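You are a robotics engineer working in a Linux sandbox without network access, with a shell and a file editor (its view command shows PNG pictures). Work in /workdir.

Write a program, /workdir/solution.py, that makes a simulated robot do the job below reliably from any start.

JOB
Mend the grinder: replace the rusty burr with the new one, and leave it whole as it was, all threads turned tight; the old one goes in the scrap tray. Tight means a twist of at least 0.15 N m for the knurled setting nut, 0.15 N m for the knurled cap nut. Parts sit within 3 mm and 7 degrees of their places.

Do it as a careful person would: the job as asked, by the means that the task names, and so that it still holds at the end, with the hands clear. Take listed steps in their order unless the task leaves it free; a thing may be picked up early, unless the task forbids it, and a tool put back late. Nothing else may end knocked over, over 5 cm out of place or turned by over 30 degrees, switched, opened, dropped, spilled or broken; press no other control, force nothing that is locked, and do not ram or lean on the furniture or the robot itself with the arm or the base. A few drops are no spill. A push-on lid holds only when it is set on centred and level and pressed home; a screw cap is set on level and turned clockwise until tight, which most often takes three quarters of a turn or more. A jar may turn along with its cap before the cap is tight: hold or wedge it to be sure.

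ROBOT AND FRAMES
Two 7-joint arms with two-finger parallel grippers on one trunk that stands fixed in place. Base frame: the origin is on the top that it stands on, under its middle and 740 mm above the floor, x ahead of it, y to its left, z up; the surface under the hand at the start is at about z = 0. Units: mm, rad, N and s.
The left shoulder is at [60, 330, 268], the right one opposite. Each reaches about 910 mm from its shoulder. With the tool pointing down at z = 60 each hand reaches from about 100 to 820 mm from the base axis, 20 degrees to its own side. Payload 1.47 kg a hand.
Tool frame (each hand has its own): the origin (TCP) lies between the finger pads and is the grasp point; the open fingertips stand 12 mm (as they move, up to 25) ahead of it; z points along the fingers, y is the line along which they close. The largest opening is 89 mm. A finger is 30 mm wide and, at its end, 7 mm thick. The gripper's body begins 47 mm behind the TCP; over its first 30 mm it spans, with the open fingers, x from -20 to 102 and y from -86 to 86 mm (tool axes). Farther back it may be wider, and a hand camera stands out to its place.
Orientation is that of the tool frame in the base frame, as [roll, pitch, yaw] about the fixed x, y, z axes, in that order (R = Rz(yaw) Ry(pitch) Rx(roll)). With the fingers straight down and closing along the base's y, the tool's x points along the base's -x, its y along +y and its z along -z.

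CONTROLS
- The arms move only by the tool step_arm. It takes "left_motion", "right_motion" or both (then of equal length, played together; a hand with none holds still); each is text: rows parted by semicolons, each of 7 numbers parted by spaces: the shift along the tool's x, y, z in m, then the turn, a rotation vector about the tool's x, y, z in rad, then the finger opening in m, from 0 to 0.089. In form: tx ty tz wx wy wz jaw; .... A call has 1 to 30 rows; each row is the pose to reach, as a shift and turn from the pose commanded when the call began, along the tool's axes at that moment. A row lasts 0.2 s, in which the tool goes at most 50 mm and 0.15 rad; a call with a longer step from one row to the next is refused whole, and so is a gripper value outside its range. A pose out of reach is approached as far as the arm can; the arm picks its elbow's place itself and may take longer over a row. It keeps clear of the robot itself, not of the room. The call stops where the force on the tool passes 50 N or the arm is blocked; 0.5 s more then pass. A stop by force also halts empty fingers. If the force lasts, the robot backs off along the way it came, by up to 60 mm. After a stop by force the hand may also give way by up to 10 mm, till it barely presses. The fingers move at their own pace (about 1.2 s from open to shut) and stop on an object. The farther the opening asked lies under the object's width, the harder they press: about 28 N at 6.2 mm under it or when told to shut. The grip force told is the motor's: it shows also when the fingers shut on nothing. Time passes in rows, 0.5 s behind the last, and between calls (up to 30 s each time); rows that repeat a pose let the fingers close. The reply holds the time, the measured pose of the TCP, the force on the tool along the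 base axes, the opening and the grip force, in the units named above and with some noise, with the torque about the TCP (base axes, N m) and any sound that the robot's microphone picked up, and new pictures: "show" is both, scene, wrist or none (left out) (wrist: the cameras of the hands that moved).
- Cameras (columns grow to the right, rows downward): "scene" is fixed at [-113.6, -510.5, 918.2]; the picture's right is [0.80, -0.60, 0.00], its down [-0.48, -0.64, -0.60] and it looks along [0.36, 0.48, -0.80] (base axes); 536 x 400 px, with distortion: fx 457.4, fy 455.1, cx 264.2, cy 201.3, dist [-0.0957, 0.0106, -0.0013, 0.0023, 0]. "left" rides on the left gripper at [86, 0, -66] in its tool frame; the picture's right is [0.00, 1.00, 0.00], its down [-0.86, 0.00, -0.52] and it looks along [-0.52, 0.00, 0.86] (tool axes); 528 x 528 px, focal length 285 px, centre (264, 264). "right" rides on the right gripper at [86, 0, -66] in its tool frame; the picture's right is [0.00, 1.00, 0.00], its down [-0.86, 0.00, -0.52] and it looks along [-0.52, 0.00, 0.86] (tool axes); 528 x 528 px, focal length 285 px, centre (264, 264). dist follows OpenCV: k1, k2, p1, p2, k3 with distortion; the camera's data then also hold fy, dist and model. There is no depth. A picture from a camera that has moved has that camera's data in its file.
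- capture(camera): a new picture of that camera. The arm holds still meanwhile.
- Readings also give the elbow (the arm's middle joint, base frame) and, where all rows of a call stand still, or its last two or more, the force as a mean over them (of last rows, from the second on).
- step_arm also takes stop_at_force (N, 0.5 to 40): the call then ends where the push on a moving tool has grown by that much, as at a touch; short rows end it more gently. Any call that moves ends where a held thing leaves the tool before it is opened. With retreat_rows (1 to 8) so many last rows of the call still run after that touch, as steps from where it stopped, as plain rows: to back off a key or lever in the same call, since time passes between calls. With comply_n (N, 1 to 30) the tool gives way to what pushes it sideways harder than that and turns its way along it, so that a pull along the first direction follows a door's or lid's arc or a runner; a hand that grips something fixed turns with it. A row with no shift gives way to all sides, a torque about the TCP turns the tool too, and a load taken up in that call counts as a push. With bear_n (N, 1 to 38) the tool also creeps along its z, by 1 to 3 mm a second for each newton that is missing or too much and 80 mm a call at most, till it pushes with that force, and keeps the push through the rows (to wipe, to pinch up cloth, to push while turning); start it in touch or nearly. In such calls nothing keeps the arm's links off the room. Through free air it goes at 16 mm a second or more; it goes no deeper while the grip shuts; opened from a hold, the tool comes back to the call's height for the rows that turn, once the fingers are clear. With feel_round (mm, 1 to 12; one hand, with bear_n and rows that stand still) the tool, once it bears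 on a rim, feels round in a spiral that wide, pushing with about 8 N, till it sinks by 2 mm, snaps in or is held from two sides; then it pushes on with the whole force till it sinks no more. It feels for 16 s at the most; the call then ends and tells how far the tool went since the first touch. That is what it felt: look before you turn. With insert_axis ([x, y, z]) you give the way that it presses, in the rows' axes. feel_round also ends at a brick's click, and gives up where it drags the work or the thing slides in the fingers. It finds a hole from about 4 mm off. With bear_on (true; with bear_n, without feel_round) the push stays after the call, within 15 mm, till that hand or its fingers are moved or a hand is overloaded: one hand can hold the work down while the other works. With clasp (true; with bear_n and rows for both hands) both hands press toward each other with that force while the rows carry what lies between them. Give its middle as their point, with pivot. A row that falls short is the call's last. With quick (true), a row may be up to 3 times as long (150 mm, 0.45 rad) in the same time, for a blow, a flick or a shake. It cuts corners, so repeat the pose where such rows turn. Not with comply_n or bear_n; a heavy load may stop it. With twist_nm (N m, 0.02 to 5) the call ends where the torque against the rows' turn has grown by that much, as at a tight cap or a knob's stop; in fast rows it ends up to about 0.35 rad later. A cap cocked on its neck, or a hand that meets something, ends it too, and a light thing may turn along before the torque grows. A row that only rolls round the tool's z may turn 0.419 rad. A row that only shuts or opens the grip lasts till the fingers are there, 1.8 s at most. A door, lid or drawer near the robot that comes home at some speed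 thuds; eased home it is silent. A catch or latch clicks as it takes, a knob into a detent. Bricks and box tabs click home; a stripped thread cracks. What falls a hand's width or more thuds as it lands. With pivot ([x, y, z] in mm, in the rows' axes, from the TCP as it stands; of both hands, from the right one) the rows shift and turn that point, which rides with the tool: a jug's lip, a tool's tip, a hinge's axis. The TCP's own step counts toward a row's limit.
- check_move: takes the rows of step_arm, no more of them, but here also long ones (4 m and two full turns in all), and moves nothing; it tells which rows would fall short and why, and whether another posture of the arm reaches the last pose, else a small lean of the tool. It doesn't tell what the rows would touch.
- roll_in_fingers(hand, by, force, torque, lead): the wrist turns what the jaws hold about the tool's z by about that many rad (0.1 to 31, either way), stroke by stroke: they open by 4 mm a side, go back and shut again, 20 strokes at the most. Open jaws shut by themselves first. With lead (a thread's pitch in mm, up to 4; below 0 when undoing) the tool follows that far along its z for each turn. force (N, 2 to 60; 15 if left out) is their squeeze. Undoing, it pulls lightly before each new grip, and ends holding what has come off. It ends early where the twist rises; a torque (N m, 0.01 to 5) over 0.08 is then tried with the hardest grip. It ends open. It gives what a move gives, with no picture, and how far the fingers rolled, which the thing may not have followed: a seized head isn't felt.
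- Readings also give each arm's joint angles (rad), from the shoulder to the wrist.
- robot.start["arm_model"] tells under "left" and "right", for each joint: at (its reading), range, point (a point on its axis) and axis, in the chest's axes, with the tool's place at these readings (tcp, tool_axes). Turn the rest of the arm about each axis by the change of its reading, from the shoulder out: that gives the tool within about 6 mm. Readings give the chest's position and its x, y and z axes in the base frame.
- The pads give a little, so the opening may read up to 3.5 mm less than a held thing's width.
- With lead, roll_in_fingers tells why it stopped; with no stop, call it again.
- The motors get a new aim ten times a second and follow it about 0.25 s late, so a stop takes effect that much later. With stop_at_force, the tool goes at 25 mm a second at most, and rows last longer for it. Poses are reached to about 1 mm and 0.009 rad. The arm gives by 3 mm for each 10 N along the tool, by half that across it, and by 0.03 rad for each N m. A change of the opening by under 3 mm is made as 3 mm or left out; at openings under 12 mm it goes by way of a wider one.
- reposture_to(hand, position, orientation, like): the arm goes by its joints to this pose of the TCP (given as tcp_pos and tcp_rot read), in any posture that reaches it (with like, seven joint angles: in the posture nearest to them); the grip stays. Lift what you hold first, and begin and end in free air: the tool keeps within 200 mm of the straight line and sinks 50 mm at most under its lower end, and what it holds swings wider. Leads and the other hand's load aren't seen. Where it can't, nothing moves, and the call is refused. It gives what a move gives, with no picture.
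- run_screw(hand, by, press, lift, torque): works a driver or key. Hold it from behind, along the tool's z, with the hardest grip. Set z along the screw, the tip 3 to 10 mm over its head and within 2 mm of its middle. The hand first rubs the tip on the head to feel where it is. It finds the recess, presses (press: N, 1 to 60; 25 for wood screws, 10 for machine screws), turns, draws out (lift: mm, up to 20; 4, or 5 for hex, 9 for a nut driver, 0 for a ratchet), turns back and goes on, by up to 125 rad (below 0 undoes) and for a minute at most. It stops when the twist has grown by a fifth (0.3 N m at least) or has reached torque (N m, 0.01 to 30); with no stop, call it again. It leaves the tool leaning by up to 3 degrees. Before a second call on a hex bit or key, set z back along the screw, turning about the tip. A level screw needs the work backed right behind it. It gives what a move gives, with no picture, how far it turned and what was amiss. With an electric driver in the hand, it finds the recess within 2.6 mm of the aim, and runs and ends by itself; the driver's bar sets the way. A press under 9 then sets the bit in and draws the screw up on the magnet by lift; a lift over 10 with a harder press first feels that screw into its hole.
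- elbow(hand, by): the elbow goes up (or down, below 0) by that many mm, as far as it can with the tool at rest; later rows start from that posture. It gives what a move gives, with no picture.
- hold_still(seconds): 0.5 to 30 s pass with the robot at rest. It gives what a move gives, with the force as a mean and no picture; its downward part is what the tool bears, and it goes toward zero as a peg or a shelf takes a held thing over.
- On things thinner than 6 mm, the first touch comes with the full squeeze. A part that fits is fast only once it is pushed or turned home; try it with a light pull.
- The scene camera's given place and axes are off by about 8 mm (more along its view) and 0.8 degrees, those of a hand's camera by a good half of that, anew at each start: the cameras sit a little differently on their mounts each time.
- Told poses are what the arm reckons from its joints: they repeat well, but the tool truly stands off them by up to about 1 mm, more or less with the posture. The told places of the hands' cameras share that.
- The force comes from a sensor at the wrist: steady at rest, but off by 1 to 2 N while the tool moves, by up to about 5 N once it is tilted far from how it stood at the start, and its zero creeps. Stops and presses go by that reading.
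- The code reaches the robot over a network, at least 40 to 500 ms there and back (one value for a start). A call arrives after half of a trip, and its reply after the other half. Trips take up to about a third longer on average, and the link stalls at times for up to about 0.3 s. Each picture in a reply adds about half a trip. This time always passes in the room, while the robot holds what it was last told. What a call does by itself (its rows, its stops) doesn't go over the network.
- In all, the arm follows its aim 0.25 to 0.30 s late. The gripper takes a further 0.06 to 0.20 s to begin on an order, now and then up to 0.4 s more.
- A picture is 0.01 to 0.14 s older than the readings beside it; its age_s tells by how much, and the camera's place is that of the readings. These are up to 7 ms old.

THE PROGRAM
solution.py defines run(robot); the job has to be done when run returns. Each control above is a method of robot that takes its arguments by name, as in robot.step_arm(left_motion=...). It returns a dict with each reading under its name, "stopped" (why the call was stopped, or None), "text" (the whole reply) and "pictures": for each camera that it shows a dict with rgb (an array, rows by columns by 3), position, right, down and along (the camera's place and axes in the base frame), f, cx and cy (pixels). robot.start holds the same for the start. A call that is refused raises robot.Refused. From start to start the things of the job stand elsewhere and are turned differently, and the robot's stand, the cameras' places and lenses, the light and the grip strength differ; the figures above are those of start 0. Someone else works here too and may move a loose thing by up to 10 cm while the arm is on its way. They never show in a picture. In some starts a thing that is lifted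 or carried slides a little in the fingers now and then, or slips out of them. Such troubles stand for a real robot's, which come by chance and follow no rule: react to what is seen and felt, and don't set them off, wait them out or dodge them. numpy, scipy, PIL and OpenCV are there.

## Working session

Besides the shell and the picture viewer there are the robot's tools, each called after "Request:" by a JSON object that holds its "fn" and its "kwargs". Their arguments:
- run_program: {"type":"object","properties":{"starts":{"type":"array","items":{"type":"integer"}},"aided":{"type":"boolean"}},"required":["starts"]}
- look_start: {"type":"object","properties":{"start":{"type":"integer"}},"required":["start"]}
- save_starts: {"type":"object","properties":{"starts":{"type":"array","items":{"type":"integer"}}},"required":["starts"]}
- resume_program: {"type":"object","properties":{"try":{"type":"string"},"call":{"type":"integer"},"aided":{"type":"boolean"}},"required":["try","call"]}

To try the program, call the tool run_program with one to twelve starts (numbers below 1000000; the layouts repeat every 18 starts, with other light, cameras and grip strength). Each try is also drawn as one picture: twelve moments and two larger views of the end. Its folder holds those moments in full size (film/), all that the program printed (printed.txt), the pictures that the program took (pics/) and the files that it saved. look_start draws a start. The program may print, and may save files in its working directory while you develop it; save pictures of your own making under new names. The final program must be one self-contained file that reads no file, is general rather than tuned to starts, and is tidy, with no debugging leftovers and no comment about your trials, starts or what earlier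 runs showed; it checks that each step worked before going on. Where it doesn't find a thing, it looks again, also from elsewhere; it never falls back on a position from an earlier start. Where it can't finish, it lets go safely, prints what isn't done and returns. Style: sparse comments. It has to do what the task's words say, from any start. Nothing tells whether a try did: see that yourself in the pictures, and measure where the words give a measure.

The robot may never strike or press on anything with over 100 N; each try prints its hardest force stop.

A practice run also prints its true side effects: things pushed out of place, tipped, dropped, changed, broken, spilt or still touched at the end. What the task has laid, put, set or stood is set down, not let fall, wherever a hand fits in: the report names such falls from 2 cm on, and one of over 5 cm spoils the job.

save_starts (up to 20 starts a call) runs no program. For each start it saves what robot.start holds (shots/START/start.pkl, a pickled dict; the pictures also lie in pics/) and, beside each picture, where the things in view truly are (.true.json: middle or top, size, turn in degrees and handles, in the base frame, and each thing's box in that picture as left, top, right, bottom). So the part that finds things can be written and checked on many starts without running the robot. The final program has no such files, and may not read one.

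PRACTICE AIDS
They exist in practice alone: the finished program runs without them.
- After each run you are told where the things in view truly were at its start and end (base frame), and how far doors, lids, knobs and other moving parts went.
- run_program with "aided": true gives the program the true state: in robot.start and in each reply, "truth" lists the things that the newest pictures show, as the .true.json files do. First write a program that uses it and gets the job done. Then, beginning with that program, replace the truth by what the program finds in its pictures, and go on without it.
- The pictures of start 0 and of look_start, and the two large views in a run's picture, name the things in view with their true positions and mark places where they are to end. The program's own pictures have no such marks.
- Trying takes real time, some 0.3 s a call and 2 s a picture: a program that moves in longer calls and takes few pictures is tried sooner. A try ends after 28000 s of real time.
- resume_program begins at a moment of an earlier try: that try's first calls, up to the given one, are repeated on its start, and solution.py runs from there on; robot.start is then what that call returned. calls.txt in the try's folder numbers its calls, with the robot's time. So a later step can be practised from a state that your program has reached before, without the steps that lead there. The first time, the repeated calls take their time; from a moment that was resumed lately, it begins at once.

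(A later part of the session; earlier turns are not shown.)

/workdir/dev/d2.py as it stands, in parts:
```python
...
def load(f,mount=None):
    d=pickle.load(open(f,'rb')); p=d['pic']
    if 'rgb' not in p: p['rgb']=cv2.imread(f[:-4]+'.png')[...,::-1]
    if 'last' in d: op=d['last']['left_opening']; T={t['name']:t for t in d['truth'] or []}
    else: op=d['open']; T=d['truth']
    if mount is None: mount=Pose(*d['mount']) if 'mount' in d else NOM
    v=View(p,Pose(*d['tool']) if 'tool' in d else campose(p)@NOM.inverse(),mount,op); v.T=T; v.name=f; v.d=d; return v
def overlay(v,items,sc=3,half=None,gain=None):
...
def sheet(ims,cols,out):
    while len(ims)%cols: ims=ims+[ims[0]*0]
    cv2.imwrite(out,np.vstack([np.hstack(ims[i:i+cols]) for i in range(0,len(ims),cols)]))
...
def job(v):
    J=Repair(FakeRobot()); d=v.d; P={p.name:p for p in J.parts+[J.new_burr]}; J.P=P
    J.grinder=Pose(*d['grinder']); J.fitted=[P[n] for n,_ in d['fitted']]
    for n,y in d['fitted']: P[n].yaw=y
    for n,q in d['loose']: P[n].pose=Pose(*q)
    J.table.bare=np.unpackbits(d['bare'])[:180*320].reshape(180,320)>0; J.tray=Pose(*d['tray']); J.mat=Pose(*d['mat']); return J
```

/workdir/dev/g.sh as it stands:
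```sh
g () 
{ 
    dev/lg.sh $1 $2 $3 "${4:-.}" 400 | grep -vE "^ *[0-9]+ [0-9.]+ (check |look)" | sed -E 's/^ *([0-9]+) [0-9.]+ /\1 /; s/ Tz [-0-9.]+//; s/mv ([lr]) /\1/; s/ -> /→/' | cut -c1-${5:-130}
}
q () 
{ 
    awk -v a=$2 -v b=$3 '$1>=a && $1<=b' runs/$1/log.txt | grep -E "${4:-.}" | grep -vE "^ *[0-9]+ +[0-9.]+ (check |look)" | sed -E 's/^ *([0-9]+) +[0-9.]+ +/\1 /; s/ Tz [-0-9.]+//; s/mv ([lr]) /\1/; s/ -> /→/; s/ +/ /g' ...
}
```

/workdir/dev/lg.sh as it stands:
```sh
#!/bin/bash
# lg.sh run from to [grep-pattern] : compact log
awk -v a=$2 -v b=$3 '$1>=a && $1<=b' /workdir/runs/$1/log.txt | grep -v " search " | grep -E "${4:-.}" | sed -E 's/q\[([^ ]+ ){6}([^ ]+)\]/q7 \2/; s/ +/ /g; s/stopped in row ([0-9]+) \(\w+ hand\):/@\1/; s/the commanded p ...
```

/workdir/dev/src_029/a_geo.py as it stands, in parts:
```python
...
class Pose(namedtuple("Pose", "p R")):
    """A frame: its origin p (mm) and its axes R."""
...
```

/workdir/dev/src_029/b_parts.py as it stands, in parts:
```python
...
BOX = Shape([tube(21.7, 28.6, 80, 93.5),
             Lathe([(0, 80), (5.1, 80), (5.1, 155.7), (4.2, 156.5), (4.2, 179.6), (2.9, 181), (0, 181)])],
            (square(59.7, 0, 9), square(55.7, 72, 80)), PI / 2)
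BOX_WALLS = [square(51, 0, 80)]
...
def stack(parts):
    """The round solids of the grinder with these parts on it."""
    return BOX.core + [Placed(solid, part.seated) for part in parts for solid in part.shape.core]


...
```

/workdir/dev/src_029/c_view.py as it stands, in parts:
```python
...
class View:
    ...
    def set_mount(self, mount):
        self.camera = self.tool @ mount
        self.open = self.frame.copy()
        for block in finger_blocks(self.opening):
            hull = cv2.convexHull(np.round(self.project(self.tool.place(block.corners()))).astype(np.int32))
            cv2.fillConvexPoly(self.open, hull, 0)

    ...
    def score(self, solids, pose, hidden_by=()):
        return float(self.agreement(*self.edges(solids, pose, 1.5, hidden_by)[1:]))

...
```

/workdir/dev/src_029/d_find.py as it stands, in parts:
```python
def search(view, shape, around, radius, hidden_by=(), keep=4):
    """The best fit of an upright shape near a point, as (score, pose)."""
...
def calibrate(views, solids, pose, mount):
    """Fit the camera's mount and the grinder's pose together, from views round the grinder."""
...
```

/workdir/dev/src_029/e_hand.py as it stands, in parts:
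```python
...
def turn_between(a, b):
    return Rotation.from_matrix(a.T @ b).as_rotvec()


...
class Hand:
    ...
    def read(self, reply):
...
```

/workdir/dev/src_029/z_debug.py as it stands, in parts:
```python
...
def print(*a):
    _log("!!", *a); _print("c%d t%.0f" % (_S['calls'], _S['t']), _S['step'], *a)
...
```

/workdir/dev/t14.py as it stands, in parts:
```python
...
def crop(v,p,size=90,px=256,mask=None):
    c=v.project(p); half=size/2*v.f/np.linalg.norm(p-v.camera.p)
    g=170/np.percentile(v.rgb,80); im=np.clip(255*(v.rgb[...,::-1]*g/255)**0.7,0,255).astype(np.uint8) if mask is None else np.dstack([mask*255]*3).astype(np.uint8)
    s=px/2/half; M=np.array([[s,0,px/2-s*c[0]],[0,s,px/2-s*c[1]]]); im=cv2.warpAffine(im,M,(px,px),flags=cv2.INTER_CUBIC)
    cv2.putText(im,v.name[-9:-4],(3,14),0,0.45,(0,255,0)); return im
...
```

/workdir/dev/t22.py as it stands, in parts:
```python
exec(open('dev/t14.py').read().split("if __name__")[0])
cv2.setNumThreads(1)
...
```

Request:
{"fn": "run_program", "kwargs": {"starts": [38,39,40,41,42,43,56,57,58,59,60,61]}}

```text
start 38: the program ran to its end; ended at 1017 s after 468 calls; force stops 0; side effects: none; picture: runs/029_start38/film.png
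truly, at the start (base frame, mm): hand grinder middle [179.0, -140.0, 91.0], turned -138.0 degrees; new burr middle [265.0, -378.0, 23.0], turned -90.0 degrees; brass hopper middle [179.0, -140.0, 114.0], turned -138.0 degrees; grinder crank middle [151.0, -165.0, 175.0], turned -138.0 degrees; knurled setting nut middle [179.0, -140.0, 152.0], turned -138.0 degrees; knurled cap nut middle [179.0, -140.0, 180.0], turned -138.0 degrees; rusty burr middle [179.0, -140.0, 97.0], turned -138.0 degrees; mill scrap top [248.0, 197.0, 4.0], turned -73.0 degrees; leaflet middle [545.0, -70.0, 133.0], turned -90.0 degrees; hand grinder drawer middle [167.0, -127.0, 28.0], slid to -0.0 (shut 0.0, open 60.0); scrap tray middle [248.0, 197.0, 15.0], turned -73.0 degrees; checked napkin middle [498.0, -454.0, 22.0], its own corners [[587.0, -396.0, 1.0], [525.0, -505.0, 1.0], [519.0, -530.0, 1.0], [391.0, -335.0, 1.0]], 26% lying open
truly, at the end (base frame, mm): hand grinder middle [179.0, -140.0, 91.0], turned -138.0 degrees; new burr middle [180.0, -140.0, 97.0], turned -17.0 degrees; spacer sleeve middle [180.0, -140.0, 122.0], turned 136.0 degrees; brass hopper middle [180.0, -140.0, 114.0], turned -139.0 degrees; grinder crank middle [152.0, -164.0, 175.0], turned -139.0 degrees; knurled setting nut middle [179.0, -140.0, 152.0], turned -80.0 degrees; knurled cap nut middle [179.0, -140.0, 180.0], turned 18.0 degrees; rusty burr middle [248.0, 197.0, 21.0], turned -104.0 degrees; mill scrap top [248.0, 197.0, 4.0], turned -73.0 degrees; spares mat middle [265.0, -378.0, 3.0], turned -90.0 degrees; checked napkin middle [498.0, -454.0, 22.0], its own corners [[587.0, -396.0, 1.0], [525.0, -505.0, 1.0], [519.0, -530.0, 1.0], [391.0, -335.0, 1.0]], 26% lying open
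truly, parts that move: hand grinder drawer slides from 0 (shut) to 60 (open) mm: -0 at the start, -0 to -0 on the way, 0 at the end
end t1017 calls 468

start 39: the program ran to its end; ended at 1024 s after 469 calls; force stops 0; side effects: none; picture: runs/029_start39/film.png
truly, at the start (base frame, mm): hand grinder middle [200.0, -173.0, 91.0], turned -32.0 degrees; new burr middle [265.0, -378.0, 23.0], turned -90.0 degrees; brass hopper middle [200.0, -173.0, 114.0], turned -32.0 degrees; grinder crank middle [231.0, -192.0, 175.0], turned -32.0 degrees; knurled setting nut middle [200.0, -173.0, 152.0], turned -32.0 degrees; knurled cap nut middle [200.0, -173.0, 180.0], turned -32.0 degrees; rusty burr middle [200.0, -173.0, 97.0], turned -32.0 degrees; mill scrap top [263.0, 184.0, 4.0], turned -74.0 degrees; leaflet middle [553.0, -61.0, 133.0], turned -88.0 degrees; spares mat middle [265.0, -378.0, 3.0], turned -90.0 degrees; checked napkin middle [498.0, -454.0, 22.0], its own corners [[586.0, -397.0, 1.0], [525.0, -505.0, 1.0], [519.0, -530.0, 1.0], [391.0, -335.0, 1.0]], 26% lying open; hand grinder drawer middle [191.0, -187.0, 28.0], slid to -0.0 (shut 0.0, open 60.0); scrap tray middle [263.0, 184.0, 15.0], turned -74.0 degrees; yellow t-shirt middle [513.0, 291.0, 32.0], its own corners (two of the hem, then the upper outer ends) [[434.0, 287.0, 1.0], [506.0, 295.0, 1.0], [562.0, 193.0, 1.0], [458.0, 368.0, 1.0]], the middle of its top edge [597.0, 269.0, 5.0], 21% lying open
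truly, at the end (base frame, mm): hand grinder middle [200.0, -172.0, 91.0], turned -32.0 degrees; new burr middle [199.0, -173.0, 97.0], turned 11.0 degrees; spacer sleeve middle [200.0, -172.0, 122.0], turned 162.0 degrees; brass hopper middle [199.0, -172.0, 114.0], turned -32.0 degrees; grinder crank middle [231.0, -192.0, 175.0], turned -32.0 degrees; knurled setting nut middle [200.0, -172.0, 152.0], turned 15.0 degrees; knurled cap nut middle [200.0, -172.0, 180.0], turned -15.0 degrees; rusty burr middle [263.0, 186.0, 21.0], turned -14.0 degrees; mill scrap top [263.0, 184.0, 4.0], turned -74.0 degrees; spares mat middle [265.0, -378.0, 3.0], turned -90.0 degrees; checked napkin middle [498.0, -454.0, 22.0], its own corners [[586.0, -397.0, 1.0], [525.0, -505.0, 1.0], [519.0, -530.0, 1.0], [391.0, -335.0, 1.0]], 26% lying open
truly, parts that move: hand grinder drawer slides from 0 (shut) to 60 (open) mm: -0 at the start, -0 to -0 on the way, 0 at the end
end t1024 calls 469

start 40: the program ran to its end; ended at 972 s after 438 calls; force stops 0; side effects: none; picture: runs/029_start40/film.png
truly, at the start (base frame, mm): hand grinder middle [200.0, 82.0, 91.0], turned -110.0 degrees; new burr middle [265.0, -178.0, 23.0], turned -90.0 degrees; brass hopper middle [200.0, 82.0, 114.0], turned -110.0 degrees; grinder crank middle [187.0, 47.0, 175.0], turned -110.0 degrees; knurled setting nut middle [200.0, 82.0, 152.0], turned -110.0 degrees; knurled cap nut middle [200.0, 82.0, 180.0], turned -110.0 degrees; rusty burr middle [200.0, 82.0, 97.0], turned -110.0 degrees; mill scrap top [237.0, 390.0, 4.0], turned -77.0 degrees; leaflet middle [534.0, 105.0, 133.0], turned -86.0 degrees; yellow t-shirt middle [513.0, 491.0, 32.0],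 its own corners (two of the hem, then the upper outer ends) [[434.0, 487.0, 1.0], [506.0, 495.0, 1.0], [562.0, 393.0, 1.0], [459.0, 568.0, 1.0]], the middle of its top edge [597.0, 469.0, 5.0], 21% lying open; hand grinder drawer middle [184.0, 87.0, 28.0], slid to 0.0 (shut 0.0, open 60.0); scrap tray middle [237.0, 390.0, 15.0], turned -77.0 degrees; spares mat middle [265.0, -178.0, 3.0], turned -90.0 degrees
truly, at the end (base frame, mm): hand grinder middle [200.0, 81.0, 91.0], turned -110.0 degrees; new burr middle [201.0, 81.0, 97.0], turned 18.0 degrees; brass hopper middle [200.0, 80.0, 114.0], turned -110.0 degrees; grinder crank middle [189.0, 47.0, 175.0], turned -109.0 degrees; knurled setting nut middle [200.0, 81.0, 152.0], turned -16.0 degrees; knurled cap nut middle [200.0, 81.0, 180.0], turned 28.0 degrees; rusty burr middle [237.0, 390.0, 21.0], turned -49.0 degrees; mill scrap top [237.0, 390.0, 4.0], turned -77.0 degrees; scrap tray middle [237.0, 390.0, 15.0], turned -77.0 degrees; yellow t-shirt middle [513.0, 491.0, 32.0], its own corners (two of the hem, then the upper outer ends) [[434.0, 487.0, 1.0], [506.0, 495.0, 1.0], [562.0, 393.0, 1.0], [459.0, 568.0, 1.0]], the middle of its top edge [597.0, 469.0, 5.0], 21% lying open
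truly, parts that move: hand grinder drawer slides from 0 (shut) to 60 (open) mm: 0 at the start, 0 to 0 on the way, 0 at the end
end t972 calls 438

start 41: the program ran to its end; ended at 1062 s after 458 calls; force stops 0; side effects: none; picture: runs/029_start41/film.png
truly, at the start (base frame, mm): hand grinder middle [352.0, 160.0, 91.0], turned -72.0 degrees; new burr middle [265.0, -178.0, 23.0], turned -90.0 degrees; spacer sleeve middle [352.0, 160.0, 122.0], turned -72.0 degrees; brass hopper middle [352.0, 160.0, 114.0], turned -72.0 degrees; grinder crank middle [364.0, 124.0, 175.0], turned -72.0 degrees; knurled setting nut middle [352.0, 160.0, 152.0], turned -72.0 degrees; knurled cap nut middle [352.0, 160.0, 180.0], turned -72.0 degrees; rusty burr middle [352.0, 160.0, 97.0], turned -72.0 degrees; mill scrap top [255.0, 375.0, 4.0], turned -71.0 degrees; leaflet middle [548.0, 82.0, 133.0], turned -88.0 degrees; yellow t-shirt middle [513.0, 491.0, 32.0], its own corners (two of the hem, then the upper outer ends) [[434.0, 487.0, 1.0], [506.0, 495.0, 1.0], [562.0, 393.0, 1.0], [458.0, 568.0, 1.0]], the middle of its top edge [597.0, 469.0, 5.0], 21% lying open; scrap tray middle [255.0, 375.0, 15.0], turned -71.0 degrees; hand grinder drawer middle [336.0, 154.0, 28.0], slid to 0.0 (shut 0.0, open 60.0); spares mat middle [265.0, -178.0, 3.0], turned -90.0 degrees
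truly, at the end (base frame, mm): hand grinder middle [353.0, 160.0, 91.0], turned -72.0 degrees; new burr middle [353.0, 161.0, 97.0], turned -138.0 degrees; spacer sleeve middle [353.0, 160.0, 122.0], turned -6.0 degrees; brass hopper middle [354.0, 161.0, 114.0], turned -72.0 degrees; grinder crank middle [365.0, 126.0, 175.0], turned -71.0 degrees; knurled setting nut middle [353.0, 160.0, 152.0], turned -173.0 degrees; knurled cap nut middle [353.0, 160.0, 180.0], turned 153.0 degrees; rusty burr middle [255.0, 375.0, 21.0], turned -47.0 degrees; mill scrap top [255.0, 375.0, 4.0], turned -71.0 degrees; scrap tray middle [255.0, 375.0, 15.0], turned -71.0 degrees; yellow t-shirt middle [513.0, 491.0, 32.0], its own corners (two of the hem, then the upper outer ends) [[434.0, 487.0, 1.0], [506.0, 495.0, 1.0], [562.0, 393.0, 1.0], [458.0, 568.0, 1.0]], the middle of its top edge [597.0, 469.0, 5.0], 21% lying open
truly, parts that move: hand grinder drawer slides from 0 (shut) to 60 (open) mm: 0 at the start, 0 to 0 on the way, 0 at the end
end t1062 calls 458

start 42: the program ran to its end; ended at 1099 s after 467 calls; force stops 0; side effects: none; picture: runs/029_start42/film.png
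truly, at the start (base frame, mm): hand grinder middle [178.0, -128.0, 91.0], turned -111.0 degrees; new burr middle [265.0, -378.0, 23.0], turned -90.0 degrees; spacer sleeve middle [178.0, -128.0, 122.0], turned -111.0 degrees; brass hopper middle [178.0, -128.0, 114.0], turned -111.0 degrees; grinder crank middle [165.0, -163.0, 175.0], turned -111.0 degrees; knurled setting nut middle [178.0, -128.0, 152.0], turned -111.0 degrees; knurled cap nut middle [178.0, -128.0, 180.0], turned -111.0 degrees; rusty burr middle [178.0, -128.0, 97.0], turned -111.0 degrees; mill scrap top [262.0, 208.0, 4.0], turned -95.0 degrees; leaflet middle [526.0, -76.0, 133.0], turned -92.0 degrees; hand grinder drawer middle [163.0, -122.0, 28.0], slid to 0.0 (shut 0.0, open 60.0); spares mat middle [265.0, -378.0, 3.0], turned -90.0 degrees; checked napkin middle [498.0, -454.0, 22.0], its own corners [[586.0, -397.0, 1.0], [525.0, -505.0, 1.0], [519.0, -530.0, 1.0], [391.0, -335.0, 1.0]], 26% lying open; scrap tray middle [262.0, 208.0, 15.0], turned -95.0 degrees
truly, at the end (base frame, mm): hand grinder middle [178.0, -128.0, 91.0], turned -111.0 degrees; new burr middle [178.0, -129.0, 97.0], turned 95.0 degrees; spacer sleeve middle [178.0, -128.0, 122.0], turned 69.0 degrees; brass hopper middle [178.0, -129.0, 114.0], turned -111.0 degrees; grinder crank middle [164.0, -162.0, 175.0], turned -113.0 degrees; knurled setting nut middle [178.0, -128.0, 152.0], turned -19.0 degrees; knurled cap nut middle [178.0, -128.0, 180.0], turned -55.0 degrees; rusty burr middle [263.0, 209.0, 21.0], turned -69.0 degrees; mill scrap top [262.0, 208.0, 4.0], turned -95.0 degrees; spares mat middle [265.0, -378.0, 3.0], turned -90.0 degrees; checked napkin middle [498.0, -454.0, 22.0],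 its own corners [[586.0, -397.0, 1.0], [525.0, -505.0, 1.0], [519.0, -530.0, 1.0], [391.0, -335.0, 1.0]], 26% lying open
truly, parts that move: hand grinder drawer slides from 0 (shut) to 60 (open) mm: 0 at the start, 0 to 0 on the way, 0 at the end
end t1098 calls 467

start 43: the program ran to its end; ended at 1192 s after 466 calls; force stops 0; side effects: none; picture: runs/029_start43/film.png
truly, at the start (base frame, mm): hand grinder middle [261.0, 95.0, 91.0], turned -66.0 degrees; new burr middle [265.0, -178.0, 23.0], turned -90.0 degrees; spacer sleeve middle [261.0, 95.0, 122.0], turned -66.0 degrees; brass hopper middle [261.0, 95.0, 114.0], turned -66.0 degrees; grinder crank middle [276.0, 61.0, 175.0], turned -66.0 degrees; knurled setting nut middle [261.0, 95.0, 152.0], turned -66.0 degrees; knurled cap nut middle [261.0, 95.0, 180.0], turned -66.0 degrees; rusty burr middle [261.0, 95.0, 97.0], turned -66.0 degrees; mill scrap top [261.0, 378.0, 4.0], turned -88.0 degrees; leaflet middle [559.0, 352.0, 753.0], turned -90.0 degrees; leaflet middle [521.0, 82.0, 133.0], turned -94.0 degrees; yellow t-shirt middle [513.0, 491.0, 32.0], its own corners (two of the hem, then the upper outer ends) [[434.0, 487.0, 1.0], [506.0, 495.0, 1.0], [562.0, 393.0, 1.0], [459.0, 568.0, 1.0]], the middle of its top edge [597.0, 469.0, 5.0], 21% lying open
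truly, at the end (base frame, mm): hand grinder middle [261.0, 95.0, 91.0], turned -66.0 degrees; new burr middle [262.0, 95.0, 97.0], turned -62.0 degrees; brass hopper middle [262.0, 94.0, 114.0], turned -66.0 degrees; grinder crank middle [276.0, 62.0, 175.0], turned -66.0 degrees; knurled setting nut middle [261.0, 95.0, 152.0], turned 109.0 degrees; knurled cap nut middle [261.0, 95.0, 180.0], turned 98.0 degrees; rusty burr middle [260.0, 378.0, 21.0], turned -100.0 degrees; mill scrap top [261.0, 378.0, 4.0], turned -88.0 degrees; scrap tray middle [261.0, 378.0, 15.0], turned -88.0 degrees; leaflet middle [559.0, 352.0, 753.0], turned -90.0 degrees; yellow t-shirt middle [513.0, 491.0, 32.0], its own corners (two of the hem, then the upper outer ends) [[434.0, 487.0, 1.0], [506.0, 495.0, 1.0], [562.0, 393.0, 1.0], [459.0, 568.0, 1.0]], the middle of its top edge [597.0, 469.0, 5.0], 21% lying open
truly, parts that move: hand grinder drawer slides from 0 (shut) to 60 (open) mm: -0 at the start, -0 to -0 on the way, 0 at the end
c253 t637 put_on spacer sleeve the spacer sleeve has left the left hand
end t1192 calls 466

start 56: the program ran to its end; ended at 2582 s after 1194 calls; force stops 0; side effects: none; picture: runs/029_start56/film.png
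truly, at the start (base frame, mm): hand grinder middle [179.0, -140.0, 91.0], turned -138.0 degrees; new burr middle [265.0, -378.0, 23.0], turned -90.0 degrees; spacer sleeve middle [179.0, -140.0, 122.0], turned -138.0 degrees; brass hopper middle [179.0, -140.0, 114.0], turned -138.0 degrees; grinder crank middle [151.0, -165.0, 175.0], turned -138.0 degrees; knurled setting nut middle [179.0, -140.0, 152.0], turned -138.0 degrees; knurled cap nut middle [179.0, -140.0, 180.0], turned -138.0 degrees; rusty burr middle [179.0, -140.0, 97.0], turned -138.0 degrees; mill scrap top [248.0, 197.0, 4.0], turned -73.0 degrees; leaflet middle [559.0, 152.0, 753.0], turned -90.0 degrees; leaflet middle [545.0, -70.0, 133.0], turned -90.0 degrees; spares mat middle [265.0, -378.0, 3.0], turned -90.0 degrees
truly, at the end (base frame, mm): hand grinder middle [179.0, -140.0, 91.0], turned -138.0 degrees; new burr middle [180.0, -140.0, 97.0], turned 49.0 degrees; spacer sleeve middle [180.0, -140.0, 122.0], turned -109.0 degrees; brass hopper middle [180.0, -141.0, 114.0], turned -139.0 degrees; grinder crank middle [153.0, -165.0, 175.0], turned -137.0 degrees; knurled setting nut middle [179.0, -140.0, 152.0], turned -37.0 degrees; knurled cap nut middle [179.0, -140.0, 180.0], turned -77.0 degrees; rusty burr middle [248.0, 197.0, 21.0], turned -106.0 degrees; mill scrap top [248.0, 197.0, 4.0], turned -73.0 degrees; spares mat middle [265.0, -378.0, 3.0], turned -90.0 degrees; checked napkin middle [498.0, -454.0, 22.0], its own corners [[587.0, -396.0, 1.0], [525.0, -505.0, 1.0], [519.0, -530.0, 1.0], [391.0, -335.0, 1.0]], 26% lying open
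truly, parts that move: hand grinder drawer slides from 0 (shut) to 60 (open) mm: -0 at the start, -0 to -0 on the way, 0 at the end
c356 t756 put_on crank the crank has left the left hand
c656 t1318 put_on crank the crank was not found
c704 t1442 take_off setting nut the setting nut has left the left hand
c726 t1480 take_off setting nut the left hand met something on its way down
c762 t1546 take_off setting nut the setting nut did not meet the surface where it should
c826 t1702 take_off crank the crank has left the left hand
c905 t1920 take_off crank the crank has left the left hand
c1006 t2176 put_on hopper the hopper is not turned as it was
end t2582 calls 1194

start 57: the program ran to its end; ended at 1193 s after 561 calls; force stops 0; side effects: none; picture: runs/029_start57/film.png
truly, at the start (base frame, mm): hand grinder middle [200.0, -173.0, 91.0], turned -32.0 degrees; new burr middle [265.0, -378.0, 23.0], turned -90.0 degrees; brass hopper middle [200.0, -173.0, 114.0], turned -32.0 degrees; grinder crank middle [231.0, -192.0, 175.0], turned -32.0 degrees; knurled setting nut middle [200.0, -173.0, 152.0], turned -32.0 degrees; knurled cap nut middle [200.0, -173.0, 180.0], turned -32.0 degrees; rusty burr middle [200.0, -173.0, 97.0], turned -32.0 degrees; mill scrap top [263.0, 184.0, 4.0], turned -74.0 degrees; leaflet middle [553.0, -61.0, 133.0], turned -88.0 degrees; hand grinder drawer middle [191.0, -187.0, 28.0], slid to -0.0 (shut 0.0, open 60.0); scrap tray middle [263.0, 184.0, 15.0], turned -74.0 degrees; checked napkin middle [498.0, -454.0, 22.0], its own corners [[586.0, -397.0, 1.0], [525.0, -505.0, 1.0], [519.0, -530.0, 1.0], [391.0, -335.0, 1.0]], 26% lying open; spares mat middle [265.0, -378.0, 3.0], turned -90.0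 degrees; yellow t-shirt middle [513.0, 291.0, 32.0], its own corners (two of the hem, then the upper outer ends) [[434.0, 287.0, 1.0], [506.0, 295.0, 1.0], [562.0, 193.0, 1.0], [458.0, 368.0, 1.0]], the middle of its top edge [597.0, 269.0, 5.0], 21% lying open
truly, at the end (base frame, mm): hand grinder middle [200.0, -172.0, 91.0], turned -32.0 degrees; new burr middle [200.0, -173.0, 97.0], turned 32.0 degrees; spacer sleeve middle [200.0, -173.0, 122.0], turned 133.0 degrees; brass hopper middle [199.0, -172.0, 114.0], turned -32.0 degrees; grinder crank middle [231.0, -191.0, 175.0], turned -32.0 degrees; knurled setting nut middle [200.0, -172.0, 152.0], turned 2.0 degrees; knurled cap nut middle [200.0, -172.0, 180.0], turned -1.0 degrees; rusty burr middle [263.0, 185.0, 21.0], turned -16.0 degrees; mill scrap top [263.0, 184.0, 4.0], turned -74.0 degrees; spares mat middle [265.0, -378.0, 3.0], turned -90.0 degrees; checked napkin middle [498.0, -454.0, 22.0], its own corners [[586.0, -397.0, 1.0], [525.0, -505.0, 1.0], [519.0, -530.0, 1.0], [391.0, -335.0, 1.0]], 26% lying open
truly, parts that move: hand grinder drawer slides from 0 (shut) to 60 (open) mm: -0 at the start, -0 to -0 on the way, 0 at the end
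c231 t488 put_on new burr the new burr has left the right hand
end t1193 calls 561

start 58: the program ran to its end; ended at 3585 s after 1787 calls; force stops 0; side effects: none; picture: runs/029_start58/film.png
truly, at the start (base frame, mm): hand grinder middle [200.0, 82.0, 91.0], turned -110.0 degrees; new burr middle [265.0, -178.0, 23.0], turned -90.0 degrees; spacer sleeve middle [200.0, 82.0, 122.0], turned -110.0 degrees; brass hopper middle [200.0, 82.0, 114.0], turned -110.0 degrees; grinder crank middle [187.0, 47.0, 175.0], turned -110.0 degrees; knurled setting nut middle [200.0, 82.0, 152.0], turned -110.0 degrees; knurled cap nut middle [200.0, 82.0, 180.0], turned -110.0 degrees; rusty burr middle [200.0, 82.0, 97.0], turned -110.0 degrees; mill scrap top [237.0, 390.0, 4.0], turned -77.0 degrees; leaflet middle [534.0, 105.0, 133.0], turned -86.0 degrees; hand grinder drawer middle [184.0, 88.0, 28.0], slid to 0.0 (shut 0.0, open 60.0); spares mat middle [265.0, -178.0, 3.0], turned -90.0 degrees
truly, at the end (base frame, mm): hand grinder middle [195.0, 99.0, 91.0], turned -124.0 degrees; new burr middle [196.0, 100.0, 97.0], turned 4.0 degrees; spacer sleeve middle [196.0, 100.0, 122.0], turned -109.0 degrees; brass hopper middle [196.0, 99.0, 114.0], turned -124.0 degrees; grinder crank middle [175.0, 69.0, 175.0], turned -125.0 degrees; knurled setting nut middle [195.0, 99.0, 152.0], turned -87.0 degrees; knurled cap nut middle [195.0, 99.0, 180.0], turned 71.0 degrees; rusty burr middle [229.0, 382.0, 21.0], turned -41.0 degrees; mill scrap top [237.0, 390.0, 4.0], turned -77.0 degrees; scrap tray middle [237.0, 390.0, 15.0], turned -77.0 degrees; yellow t-shirt middle [513.0, 491.0, 32.0], its own corners (two of the hem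, then the upper outer ends) [[434.0, 487.0, 1.0], [506.0, 495.0, 1.0], [562.0, 393.0, 1.0], [458.0, 568.0, 1.0]], the middle of its top edge [597.0, 469.0, 5.0], 21% lying open
truly, parts that move: hand grinder drawer slides from 0 (shut) to 60 (open) mm: 0 at the start, 0 to 0 on the way, 0 at the end
nder do not agree
c539 t1078 take_off spacer sleeve the views of the grinder do not agree
c552 t1097 take_off spacer sleeve the views of the grinder do not agree
c565 t1117 take_off spacer sleeve the views of the grinder do not agree
c579 t1143 take_off spacer sleeve the grinder has moved
c616 t1216 take_off rusty burr the views of the grinder do not agree
c629 t1235 take_off rusty burr the views of the grinder do not agree
c701 t1385 put_on new burr the new burr did not sit well in the fingers
c728 t1436 put_on new burr the new burr did not sit well in the fingers
c752 t1485 put_on new burr the new burr did not sit well in the fingers
c776 t1534 put_on new burr the new burr did not sit well in the fingers
c811 t1608 put_on new burr the grinder has moved
c863 t1719 put_on spacer sleeve the spacer sleeve did not sit well in the fingers
c887 t1770 put_on spacer sleeve the spacer sleeve did not sit well in the fingers
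c969 t1938 put_on spacer sleeve the spacer sleeve could not be taken
c1000 t2005 put_on spacer sleeve the spacer sleeve did not sit well in the fingers
c1066 t2138 put_on hopper the hopper did not sit well in the fingers
c1087 t2178 put_on hopper the hopper did not sit well in the fingers
c1108 t2219 put_on hopper the hopper did not sit well in the fingers
c1129 t2260 put_on hopper the hopper did not sit well in the fingers
c1194 t2395 put_on setting nut the setting nut did not sit well in the fingers
c1216 t2434 put_on setting nut the setting nut did not sit well in the fingers
c1238 t2473 put_on setting nut the setting nut did not sit well in the fingers
c1260 t2512 put_on setting nut the setting nut did not sit well in the fingers
c1343 t2737 put_on crank the crank did not sit well in the fingers
c1364 t2776 put_on crank the crank did not sit well in the fingers
c1385 t2815 put_on crank the grinder has moved
c1494 t2996 put_on cap nut the cap nut did not go over the shaft
c1518 t3036 put_on cap nut the cap nut did not sit well in the fingers
c1540 t3075 put_on cap nut the cap nut did not sit well in the fingers
c1562 t3114 put_on cap nut the cap nut did not sit well in the fingers
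c1593 t3177 put_on cap nut the grinder has moved
c1658 t3367 line_up crank the grinder has moved
c1685 t3411 tighten cap nut the grinder has moved
c1712 t3454 tighten cap nut the grinder has moved
c1740 t3498 tighten cap nut the grinder has moved
c1753 t3518 tighten cap nut the grinder has moved
c1763 t3539 tighten cap nut the grinder has moved
end t3585 calls 1787

start 59: the program ran to its end; ended at 1079 s after 479 calls; force stops 0; side effects: none; picture: runs/029_start59/film.png
truly, at the start (base frame, mm): hand grinder middle [352.0, 159.0, 91.0], turned -72.0 degrees; new burr middle [265.0, -178.0, 23.0], turned -90.0 degrees; spacer sleeve middle [352.0, 159.0, 122.0], turned -72.0 degrees; brass hopper middle [352.0, 159.0, 114.0], turned -72.0 degrees; grinder crank middle [364.0, 124.0, 175.0], turned -72.0 degrees; knurled setting nut middle [352.0, 159.0, 152.0], turned -72.0 degrees; knurled cap nut middle [352.0, 159.0, 180.0], turned -72.0 degrees; rusty burr middle [352.0, 159.0, 97.0], turned -72.0 degrees; mill scrap top [256.0, 375.0, 4.0], turned -71.0 degrees; yellow t-shirt middle [513.0, 491.0, 32.0], its own corners (two of the hem, then the upper outer ends) [[434.0, 487.0, 1.0], [506.0, 495.0, 1.0], [562.0, 393.0, 1.0], [459.0, 568.0, 1.0]], the middle of its top edge [597.0, 469.0, 5.0], 21% lying open; scrap tray middle [256.0, 375.0, 15.0], turned -71.0 degrees; leaflet middle [548.0, 82.0, 133.0], turned -88.0 degrees; hand grinder drawer middle [336.0, 154.0, 28.0], slid to 0.0 (shut 0.0, open 60.0)
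truly, at the end (base frame, mm): hand grinder middle [352.0, 159.0, 91.0], turned -72.0 degrees; new burr middle [352.0, 160.0, 97.0], turned 159.0 degrees; spacer sleeve middle [353.0, 160.0, 122.0], turned -108.0 degrees; brass hopper middle [353.0, 159.0, 114.0], turned -72.0 degrees; grinder crank middle [365.0, 125.0, 175.0], turned -71.0 degrees; knurled setting nut middle [352.0, 159.0, 152.0], turned -178.0 degrees; knurled cap nut middle [352.0, 159.0, 180.0], turned 161.0 degrees; rusty burr middle [255.0, 375.0, 21.0], turned -19.0 degrees; mill scrap top [256.0, 375.0, 4.0], turned -71.0 degrees; scrap tray middle [256.0, 375.0, 15.0], turned -71.0 degrees; yellow t-shirt middle [513.0, 491.0, 32.0], its own corners (two of the hem, then the upper outer ends) [[434.0, 487.0, 1.0], [506.0, 495.0, 1.0], [562.0, 393.0, 1.0], [459.0, 568.0, 1.0]], the middle of its top edge [597.0, 469.0, 5.0], 21% lying open
truly, parts that move: hand grinder drawer slides from 0 (shut) to 60 (open) mm: 0 at the start, 0 to 0 on the way, 0 at the end
c359 t794 put_on crank the crank has left the left hand
end t1079 calls 479

start 60: the program ran to its end; ended at 956 s after 464 calls; force stops 0; side effects: none; picture: runs/029_start60/film.png
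truly, at the start (base frame, mm): hand grinder middle [178.0, -128.0, 91.0], turned -111.0 degrees; new burr middle [265.0, -378.0, 23.0], turned -90.0 degrees; spacer sleeve middle [178.0, -128.0, 122.0], turned -111.0 degrees; brass hopper middle [178.0, -128.0, 114.0], turned -111.0 degrees; grinder crank middle [165.0, -163.0, 175.0], turned -111.0 degrees; knurled setting nut middle [178.0, -128.0, 152.0], turned -111.0 degrees; knurled cap nut middle [178.0, -128.0, 180.0], turned -111.0 degrees; rusty burr middle [178.0, -128.0, 97.0], turned -111.0 degrees; mill scrap top [262.0, 208.0, 4.0], turned -95.0 degrees; spares mat middle [265.0, -378.0, 3.0], turned -90.0 degrees; checked napkin middle [498.0, -454.0, 22.0], its own corners [[586.0, -397.0, 1.0], [525.0, -505.0, 1.0], [519.0, -530.0, 1.0], [391.0, -335.0, 1.0]], 26% lying open; leaflet middle [526.0, -76.0, 133.0], turned -92.0 degrees; hand grinder drawer middle [163.0, -122.0, 28.0], slid to 0.0 (shut 0.0, open 60.0)
truly, at the end (base frame, mm): hand grinder middle [179.0, -128.0, 91.0], turned -111.0 degrees; new burr middle [179.0, -127.0, 97.0], turned 8.0 degrees; spacer sleeve middle [179.0, -128.0, 122.0], turned 8.0 degrees; brass hopper middle [180.0, -128.0, 114.0], turned -111.0 degrees; grinder crank middle [167.0, -162.0, 175.0], turned -110.0 degrees; knurled setting nut middle [179.0, -128.0, 152.0], turned -49.0 degrees; knurled cap nut middle [179.0, -128.0, 180.0], turned -47.0 degrees; rusty burr middle [263.0, 209.0, 21.0], turned -51.0 degrees; mill scrap top [262.0, 208.0, 4.0], turned -95.0 degrees; spares mat middle [265.0, -378.0, 3.0], turned -90.0 degrees; checked napkin middle [498.0, -454.0, 22.0], its own corners [[586.0, -397.0, 1.0], [525.0, -505.0, 1.0], [519.0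, -530.0, 1.0], [391.0, -335.0, 1.0]], 26% lying open
truly, parts that move: hand grinder drawer slides from 0 (shut) to 60 (open) mm: 0 at the start, 0 to 0 on the way, 0 at the end
end t956 calls 464

start 61: the program ran to its end; ended at 948 s after 425 calls; force stops 0; side effects: none; picture: runs/029_start61/film.png
truly, at the start (base frame, mm): hand grinder middle [261.0, 95.0, 91.0], turned -66.0 degrees; new burr middle [265.0, -178.0, 23.0], turned -90.0 degrees; spacer sleeve middle [261.0, 95.0, 122.0], turned -66.0 degrees; brass hopper middle [261.0, 95.0, 114.0], turned -66.0 degrees; grinder crank middle [276.0, 61.0, 175.0], turned -66.0 degrees; knurled setting nut middle [261.0, 95.0, 152.0], turned -66.0 degrees; knurled cap nut middle [261.0, 95.0, 180.0], turned -66.0 degrees; rusty burr middle [261.0, 95.0, 97.0], turned -66.0 degrees; mill scrap top [261.0, 378.0, 4.0], turned -88.0 degrees; leaflet middle [521.0, 82.0, 133.0], turned -94.0 degrees; hand grinder drawer middle [245.0, 88.0, 28.0], slid to -0.0 (shut 0.0, open 60.0)
truly, at the end (base frame, mm): hand grinder middle [261.0, 95.0, 91.0], turned -66.0 degrees; new burr middle [261.0, 94.0, 97.0], turned -119.0 degrees; spacer sleeve middle [261.0, 94.0, 122.0], turned -28.0 degrees; brass hopper middle [261.0, 94.0, 114.0], turned -66.0 degrees; grinder crank middle [277.0, 62.0, 175.0], turned -65.0 degrees; knurled setting nut middle [261.0, 95.0, 152.0], turned 125.0 degrees; knurled cap nut middle [261.0, 95.0, 180.0], turned 109.0 degrees; rusty burr middle [259.0, 376.0, 21.0], turned -10.0 degrees; mill scrap top [261.0, 378.0, 4.0], turned -88.0 degrees; scrap tray middle [261.0, 378.0, 15.0], turned -88.0 degrees; yellow t-shirt middle [513.0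, 491.0, 32.0], its own corners (two of the hem, then the upper outer ends) [[434.0, 487.0, 1.0], [506.0, 495.0, 1.0], [562.0, 393.0, 1.0], [459.0, 568.0, 1.0]], the middle of its top edge [597.0, 469.0, 5.0], 21% lying open
truly, parts that move: hand grinder drawer slides from 0 (shut) to 60 (open) mm: -0 at the start, -0 to -0 on the way, 0 at the end
end t948 calls 425
```

```bash
cd /workdir; source dev/g.sh; q 029_start58 0 620 "!!|== (take_off|put_on|push|topple|stand_up|locate)|calibrate|check_grinder|inspect .* (True|False)" 150 | awk '{k=$2$3$4$5$6; if(k!=p)print; p=k}' | head -70
```

```text
21 !! the views of the grinder do not agree
77 calibrate right mount [ 0.8 1.8 -2.4] [-0.2 0.2 -0.4] grinder [200. 81.6 -0. ] y70.5 t0.0 
81 check_grinder [200.1 81.6 -0. ] y70.3 t0.0 
82 == take_off cap nut
98 !! the views of the grinder do not agree
99 == take_off cap nut
111 !! the views of the grinder do not agree
112 == take_off cap nut
124 !! the views of the grinder do not agree
125 == take_off cap nut
137 !! the views of the grinder do not agree
138 == take_off cap nut
151 !! the grinder has moved
152 == take_off cap nut
155 check_grinder [199.6 81.7 0. ] y70.9 t0.0 
208 == take_off crank
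222 !! the views of the grinder do not agree
223 == take_off crank
235 !! the views of the grinder do not agree
236 == take_off crank
248 !! the views of the grinder do not agree
249 == take_off crank
261 !! the views of the grinder do not agree
262 == take_off crank
275 !! the grinder has moved
277 == take_off crank
280 check_grinder [199.6 81.5 -0. ] y70.9 t0.0 
296 == take_off setting nut
311 !! the views of the grinder do not agree
312 == take_off setting nut
324 !! the views of the grinder do not agree
325 == take_off setting nut
337 !! the views of the grinder do not agree
338 == take_off setting nut
350 !! the views of the grinder do not agree
351 == take_off setting nut
362 !! the grinder has moved
363 == take_off setting nut
366 check_grinder [199.9 81.8 -0. ] y70.8 t0.0 
423 == take_off hopper
437 !! the views of the grinder do not agree
438 == take_off hopper
450 !! the views of the grinder do not agree
451 == take_off hopper
463 !! the views of the grinder do not agree
464 == take_off hopper
476 !! the views of the grinder do not agree
477 == take_off hopper
490 !! the grinder has moved
492 == take_off hopper
495 check_grinder [199.4 81.3 -0. ] y70.4 t0.0 
512 == take_off spacer sleeve
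526 !! the views of the grinder do not agree
527 == take_off spacer sleeve
539 !! the views of the grinder do not agree
540 == take_off spacer sleeve
552 !! the views of the grinder do not agree
553 == take_off spacer sleeve
565 !! the views of the grinder do not agree
566 == take_off spacer sleeve
579 !! the grinder has moved
581 == take_off spacer sleeve
584 check_grinder [199.7 81.4 -0. ] y70.5 t0.0 
600 == take_off rusty burr
616 !! the views of the grinder do not agree
617 == take_off rusty burr
```

```bash
cd /workdir; source dev/g.sh; q 029_start56 340 1010 "!!|== (take_off|put_on|push|topple|stand_up|locate|plan)|on_grinder|inspect .* (True|False)" 130 | awk '{k=$2$3$4$5$6; if(k!=p)print; p=k}' | head -70
```

```text
343 on_grinder setting nut 146.5 
344 == put_on crank
356 !! the crank has left the left hand
357 == put_on crank
357 == locate crank
437 inspect crank False [ 309.8 -220.1 0. ] y0.0 t0.0 mid [ 309.8 -220.1 0. ] 
471 on_grinder crank None 
499 inspect crank False [ 309.8 -220.1 0. ] y0.0 t0.0 mid [ 309.8 -220.1 0. ] 
656 !! the crank was not found
656 == plan_search 
657 == take_off setting nut
668 on_grinder setting nut 148.5 
704 !! the setting nut has left the left hand
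705 == take_off setting nut
705 == locate setting nut
720 inspect setting nut True [ 316.8 -255.8 0. ] y0.1 t0.0 mid [ 316.8 -255.8 0. ] 
726 !! the left hand met something on its way down
728 == take_off setting nut
762 !! the setting nut did not meet the surface where it should
764 == take_off setting nut
776 == take_off hopper
781 on_grinder hopper 80.0 
800 == take_off crank
800 == locate crank
816 inspect crank True [ 383.5 -155.3 10.8] y-105.1 t70.6 mid [ 388.9 -156.9 0.2] 
816 == stand_up crank
826 !! the crank has left the left hand
827 == take_off crank
827 == locate crank
843 inspect crank True [ 415.2 -216.8 10.1] y-160.3 t72.1 mid [ 413.2 -211.5 -0.3] 
848 == stand_up crank
866 == locate crank
889 inspect crank True [ 330.9 -242.5 0. ] y-168.2 t0.0 mid [ 330.9 -242.5 0. ] 
905 !! the crank has left the left hand
906 == take_off crank
906 == locate crank
922 inspect crank True [ 209.5 -263.6 12.8] y44.9 t72.3 mid [ 213.6 -267.6 2.3] 
922 == stand_up crank
941 == locate crank
963 inspect crank True [ 308.4 -198.6 0. ] y-143.4 t0.0 mid [ 308.4 -198.6 0. ] 
988 == put_on hopper
1006 on_grinder hopper 80.5 
1006 !! the hopper is not turned as it was
1008 == put_on hopper
```

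```bash
cd /workdir; source dev/g.sh; awk '$1<=21' runs/029_start58/log.txt | grep -E "look|search|!!" | cut -c1-120;  awk '$1>=82 && $1<=98' runs/029_start58/log.txt | grep -E "look|search|!!" | cut -c1-120; echo; awk '$1>=357 && $1<=656' runs/029_start56/log.txt | grep -E "look|weigh|guesses|inspect" | cut -c1-140 | sed -E 's/ +/ /g' | head -40
```

```text
   7   12.3 look 001_l [309.7 230.5 349.7]
   7   12.3 search r260 0.60 [197.7  65.8   0.5] y70.4 t0.0
   8   12.3 look 002_r [ 309.9 -230.4  349.5]
   8   12.3 search r260 0.57 [202.1  81.8  -0.3] y73.0 t0.0
  13   38.5 look 003_l [242.3  88.5 299.4]
  13   38.5 search r25 0.65 [187.7  74.2  -0. ] y70.9 t0.0
  17   44.3 look 004_l [187.4  74.8 249.9]
  21   50.1 look 005_l [187.9  74.  235.2]
  21   50.1 !! the views of the grinder do not agree
  90  177.6 look 019_l [242.1 106.  299. ]
  90  177.6 search r25 0.67 [187.7  73.7  -0. ] y70.1 t0.0
  94  183.4 look 020_l [187.9  74.1 249.5]
  98  189.0 look 021_l [187.5  73.5 234.5]
  98  189.0 !! the views of the grinder do not agree

 360 759.7 look 043_l [ 309.7 -220.1 233.5]
 360 759.7 guesses n1717 0.54 [ 202. -196.] t65 | 0.52 [ 237. -165.] t66 | 0.49 [ 450. -283.] t73 
 360 759.7 weigh 0.28 [ 119. -337. -0.] t71 | 0.23 [ 115. -330. -1.] t1 | 0.23 [ 450. -283. 1.] t73
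 365 789.0 look 044_l [ 309.9 -220.1 234. ]
 365 789.0 guesses n1959 0.43 [ 240. -174.] t75 | 0.43 [ 243. -117.] t75 | 0.41 [ 412. -366.] t72 
 365 789.0 weigh 0.27 [ 376. -357. 0.] t73 | 0.20 [ 412. -366. -0.] t72 | 0.16 [ 224. -188. -0.] t75
 370 821.5 look 045_l [ 309.8 -219.8 234.5]
 370 821.5 guesses n1690 0.37 [ 236. -176.] t78 | 0.37 [ 236. -176.] t78 | 0.36 [ 428. -374.] t75 
 370 821.5 weigh 0.19 [ 428. -374. 0.] t75 | 0.02 [ 515. -298. -0.] t77 | -0.14 [ 233. -178. 0.] t78
 370 821.5 == inspect crank
 437 859.6 inspect crank False [ 309.8 -220.1 0. ] y0.0 t0.0 mid [ 309.8 -220.1 0. ] 
 437 859.6 == inspect crank
 444 877.6 look 046_r [ 375.9 -357.5 105.2]
 450 887.2 look 047_r [ 375.9 -357.6 145.1]
 450 887.2 guesses n877 0.19 [ 400. -357.] t70 | 0.18 [ 383. -366.] t77 | 0.16 [ 399. -356.] t8 
 450 887.2 weigh 0.18 [ 400. -357. 0.] t70 | 0.10 [ 383. -366. 1.] t77 | 0.10 [ 400. -359. -2.] t164
 450 887.2 inspect crank False [ 309.8 -220.1 0. ] y0.0 t0.0 mid [ 309.8 -220.1 0. ] 
 450 887.2 == inspect crank
 454 904.9 look 048_r [ 450.2 -282.6 145.4]
 460 912.2 look 049_r [ 450.2 -282.8 195.3]
 460 912.2 guesses n877 0.32 [ 443. -262.] t84 | 0.27 [ 458. -271.] t7 | 0.25 [ 469. -267.] t74 
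 460 912.2 weigh -0.01 [ 456. -262. -3.] t162 | -0.03 [ 469. -267. -0.] t74 | -0.13 [ 443. -262. -11.] t84
 460 912.2 inspect crank False [ 309.8 -220.1 0. ] y0.0 t0.0 mid [ 309.8 -220.1 0. ] 
 471 939.5 look 050_l [ 180.3 -140.8 239.7]
 471 939.5 guesses n1387 0.50 [ 96. -283.] t71 | 0.48 [203. 170.] t73 | 0.46 [200. 189.] t70 
 471 939.5 weigh 0.42 [ 96. -283. -0.] t71 | 0.28 [226. 115. -0.] t73 | 0.27 [226. 123. -1.] t1
 476 961.0 look 051_l [ 180.8 -140.4 239.2]
 476 961.0 guesses n1187 0.30 [ 116. -338.] t71 | 0.29 [ 239. -110.] t76 | 0.29 [ 129. -338.] t74 
 476 961.0 weigh 0.24 [ 129. -338. 1.] t74 | 0.24 [ 355. -284. -0.] t76 | 0.17 [ 348. -249. 0.] t74
 481 983.7 look 052_l [ 180.3 -140.1 240.1]
 481 983.7 guesses n1742 0.51 [ 364. -253.] t78 | 0.51 [ 355. -251.] t78 | 0.45 [ 114. -339.] t78 
 481 983.7 weigh 0.51 [ 364. -253. 0.] t78 | 0.51 [ 355. -251. -0.] t78 | 0.36 [ 101. -286. -0.] t72
 481 983.7 == inspect crank
 492 1034.1 look 053_r [ 363.2 -252.8 106.3]
 499 1044.8 look 054_r [ 363.6 -253. 105.6]
 499 1044.8 guesses n877 0.24 [ 362. -257.] t9 | 0.22 [ 359. -256.] t162 | 0.14 [ 377. -266.] t72 
 499 1044.8 weigh 0.24 [ 362. -257. -1.] t9 | 0.20 [ 359. -256. -3.] t162 | 0.08 [ 377. -266. -1.] t72
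 499 1044.8 inspect crank False [ 309.8 -220.1 0. ] y0.0 t0.0 mid [ 309.8 -220.1 0. ] 
 499 1044.8 == inspect crank
 506 1065.0 look 055_r [ 354.2 -251.2 105.2]
```

```bash
cd /workdir; cat > /tmp/t.py <<'P'
import sys; sys.argv=sys.argv[:1]
exec(open('dev/t14.py').read())
vs=[load(f'runs/029_start58/{n}.pkl') for n in ('003_l','004_l','005_l')]
J=job(vs[1]); solids=[*stack(J.fitted),*BOX.extras]; told=Pose(*vs[0].d['mount'])
print(J.grinder.p, told.p)
m,g=calibrate(vs,solids,J.grinder,told)
print(m.p-told.p,np.degrees(turn_between(told.R,m.R)),g.p,[v.score(solids,g,BOX_WALLS) for v in vs])
ims=[overlay(v,[(solids,g,BOX_WALLS)],2,200) for v in vs]
for v in vs:
    v.set_mount(told); val,p=search(v,replace(BOX,core=stack(J.fitted)),J.grinder.p,40,BOX_WALLS); print(val,p.p)
for n in ('043_l','044_l','045_l'):
    v=load(f'runs/029_start56/{n}.pkl'); im=crop(v,np.array([340,-220,0.]),420,400); ims.append(im)
sheet(ims,3,'v/a.png')
P
python3 /tmp/t.py
```

```text
[187.74  74.24   0.  ] [ 86.07  -0.66 -66.47]
[-3.1  -4.74 -2.01] [ 0.88 -1.01  0.43] [195.08  79.88  -0.  ] [0.6801222537925655, 0.27298232184871524, 0.2776851905519026]
0.6480155553232725 [187.74  74.23  -0.02]
0.7085711426532115 [205.09  69.96  -0.81]
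0.589608120932235 [194.49  94.32  -0.08]
```

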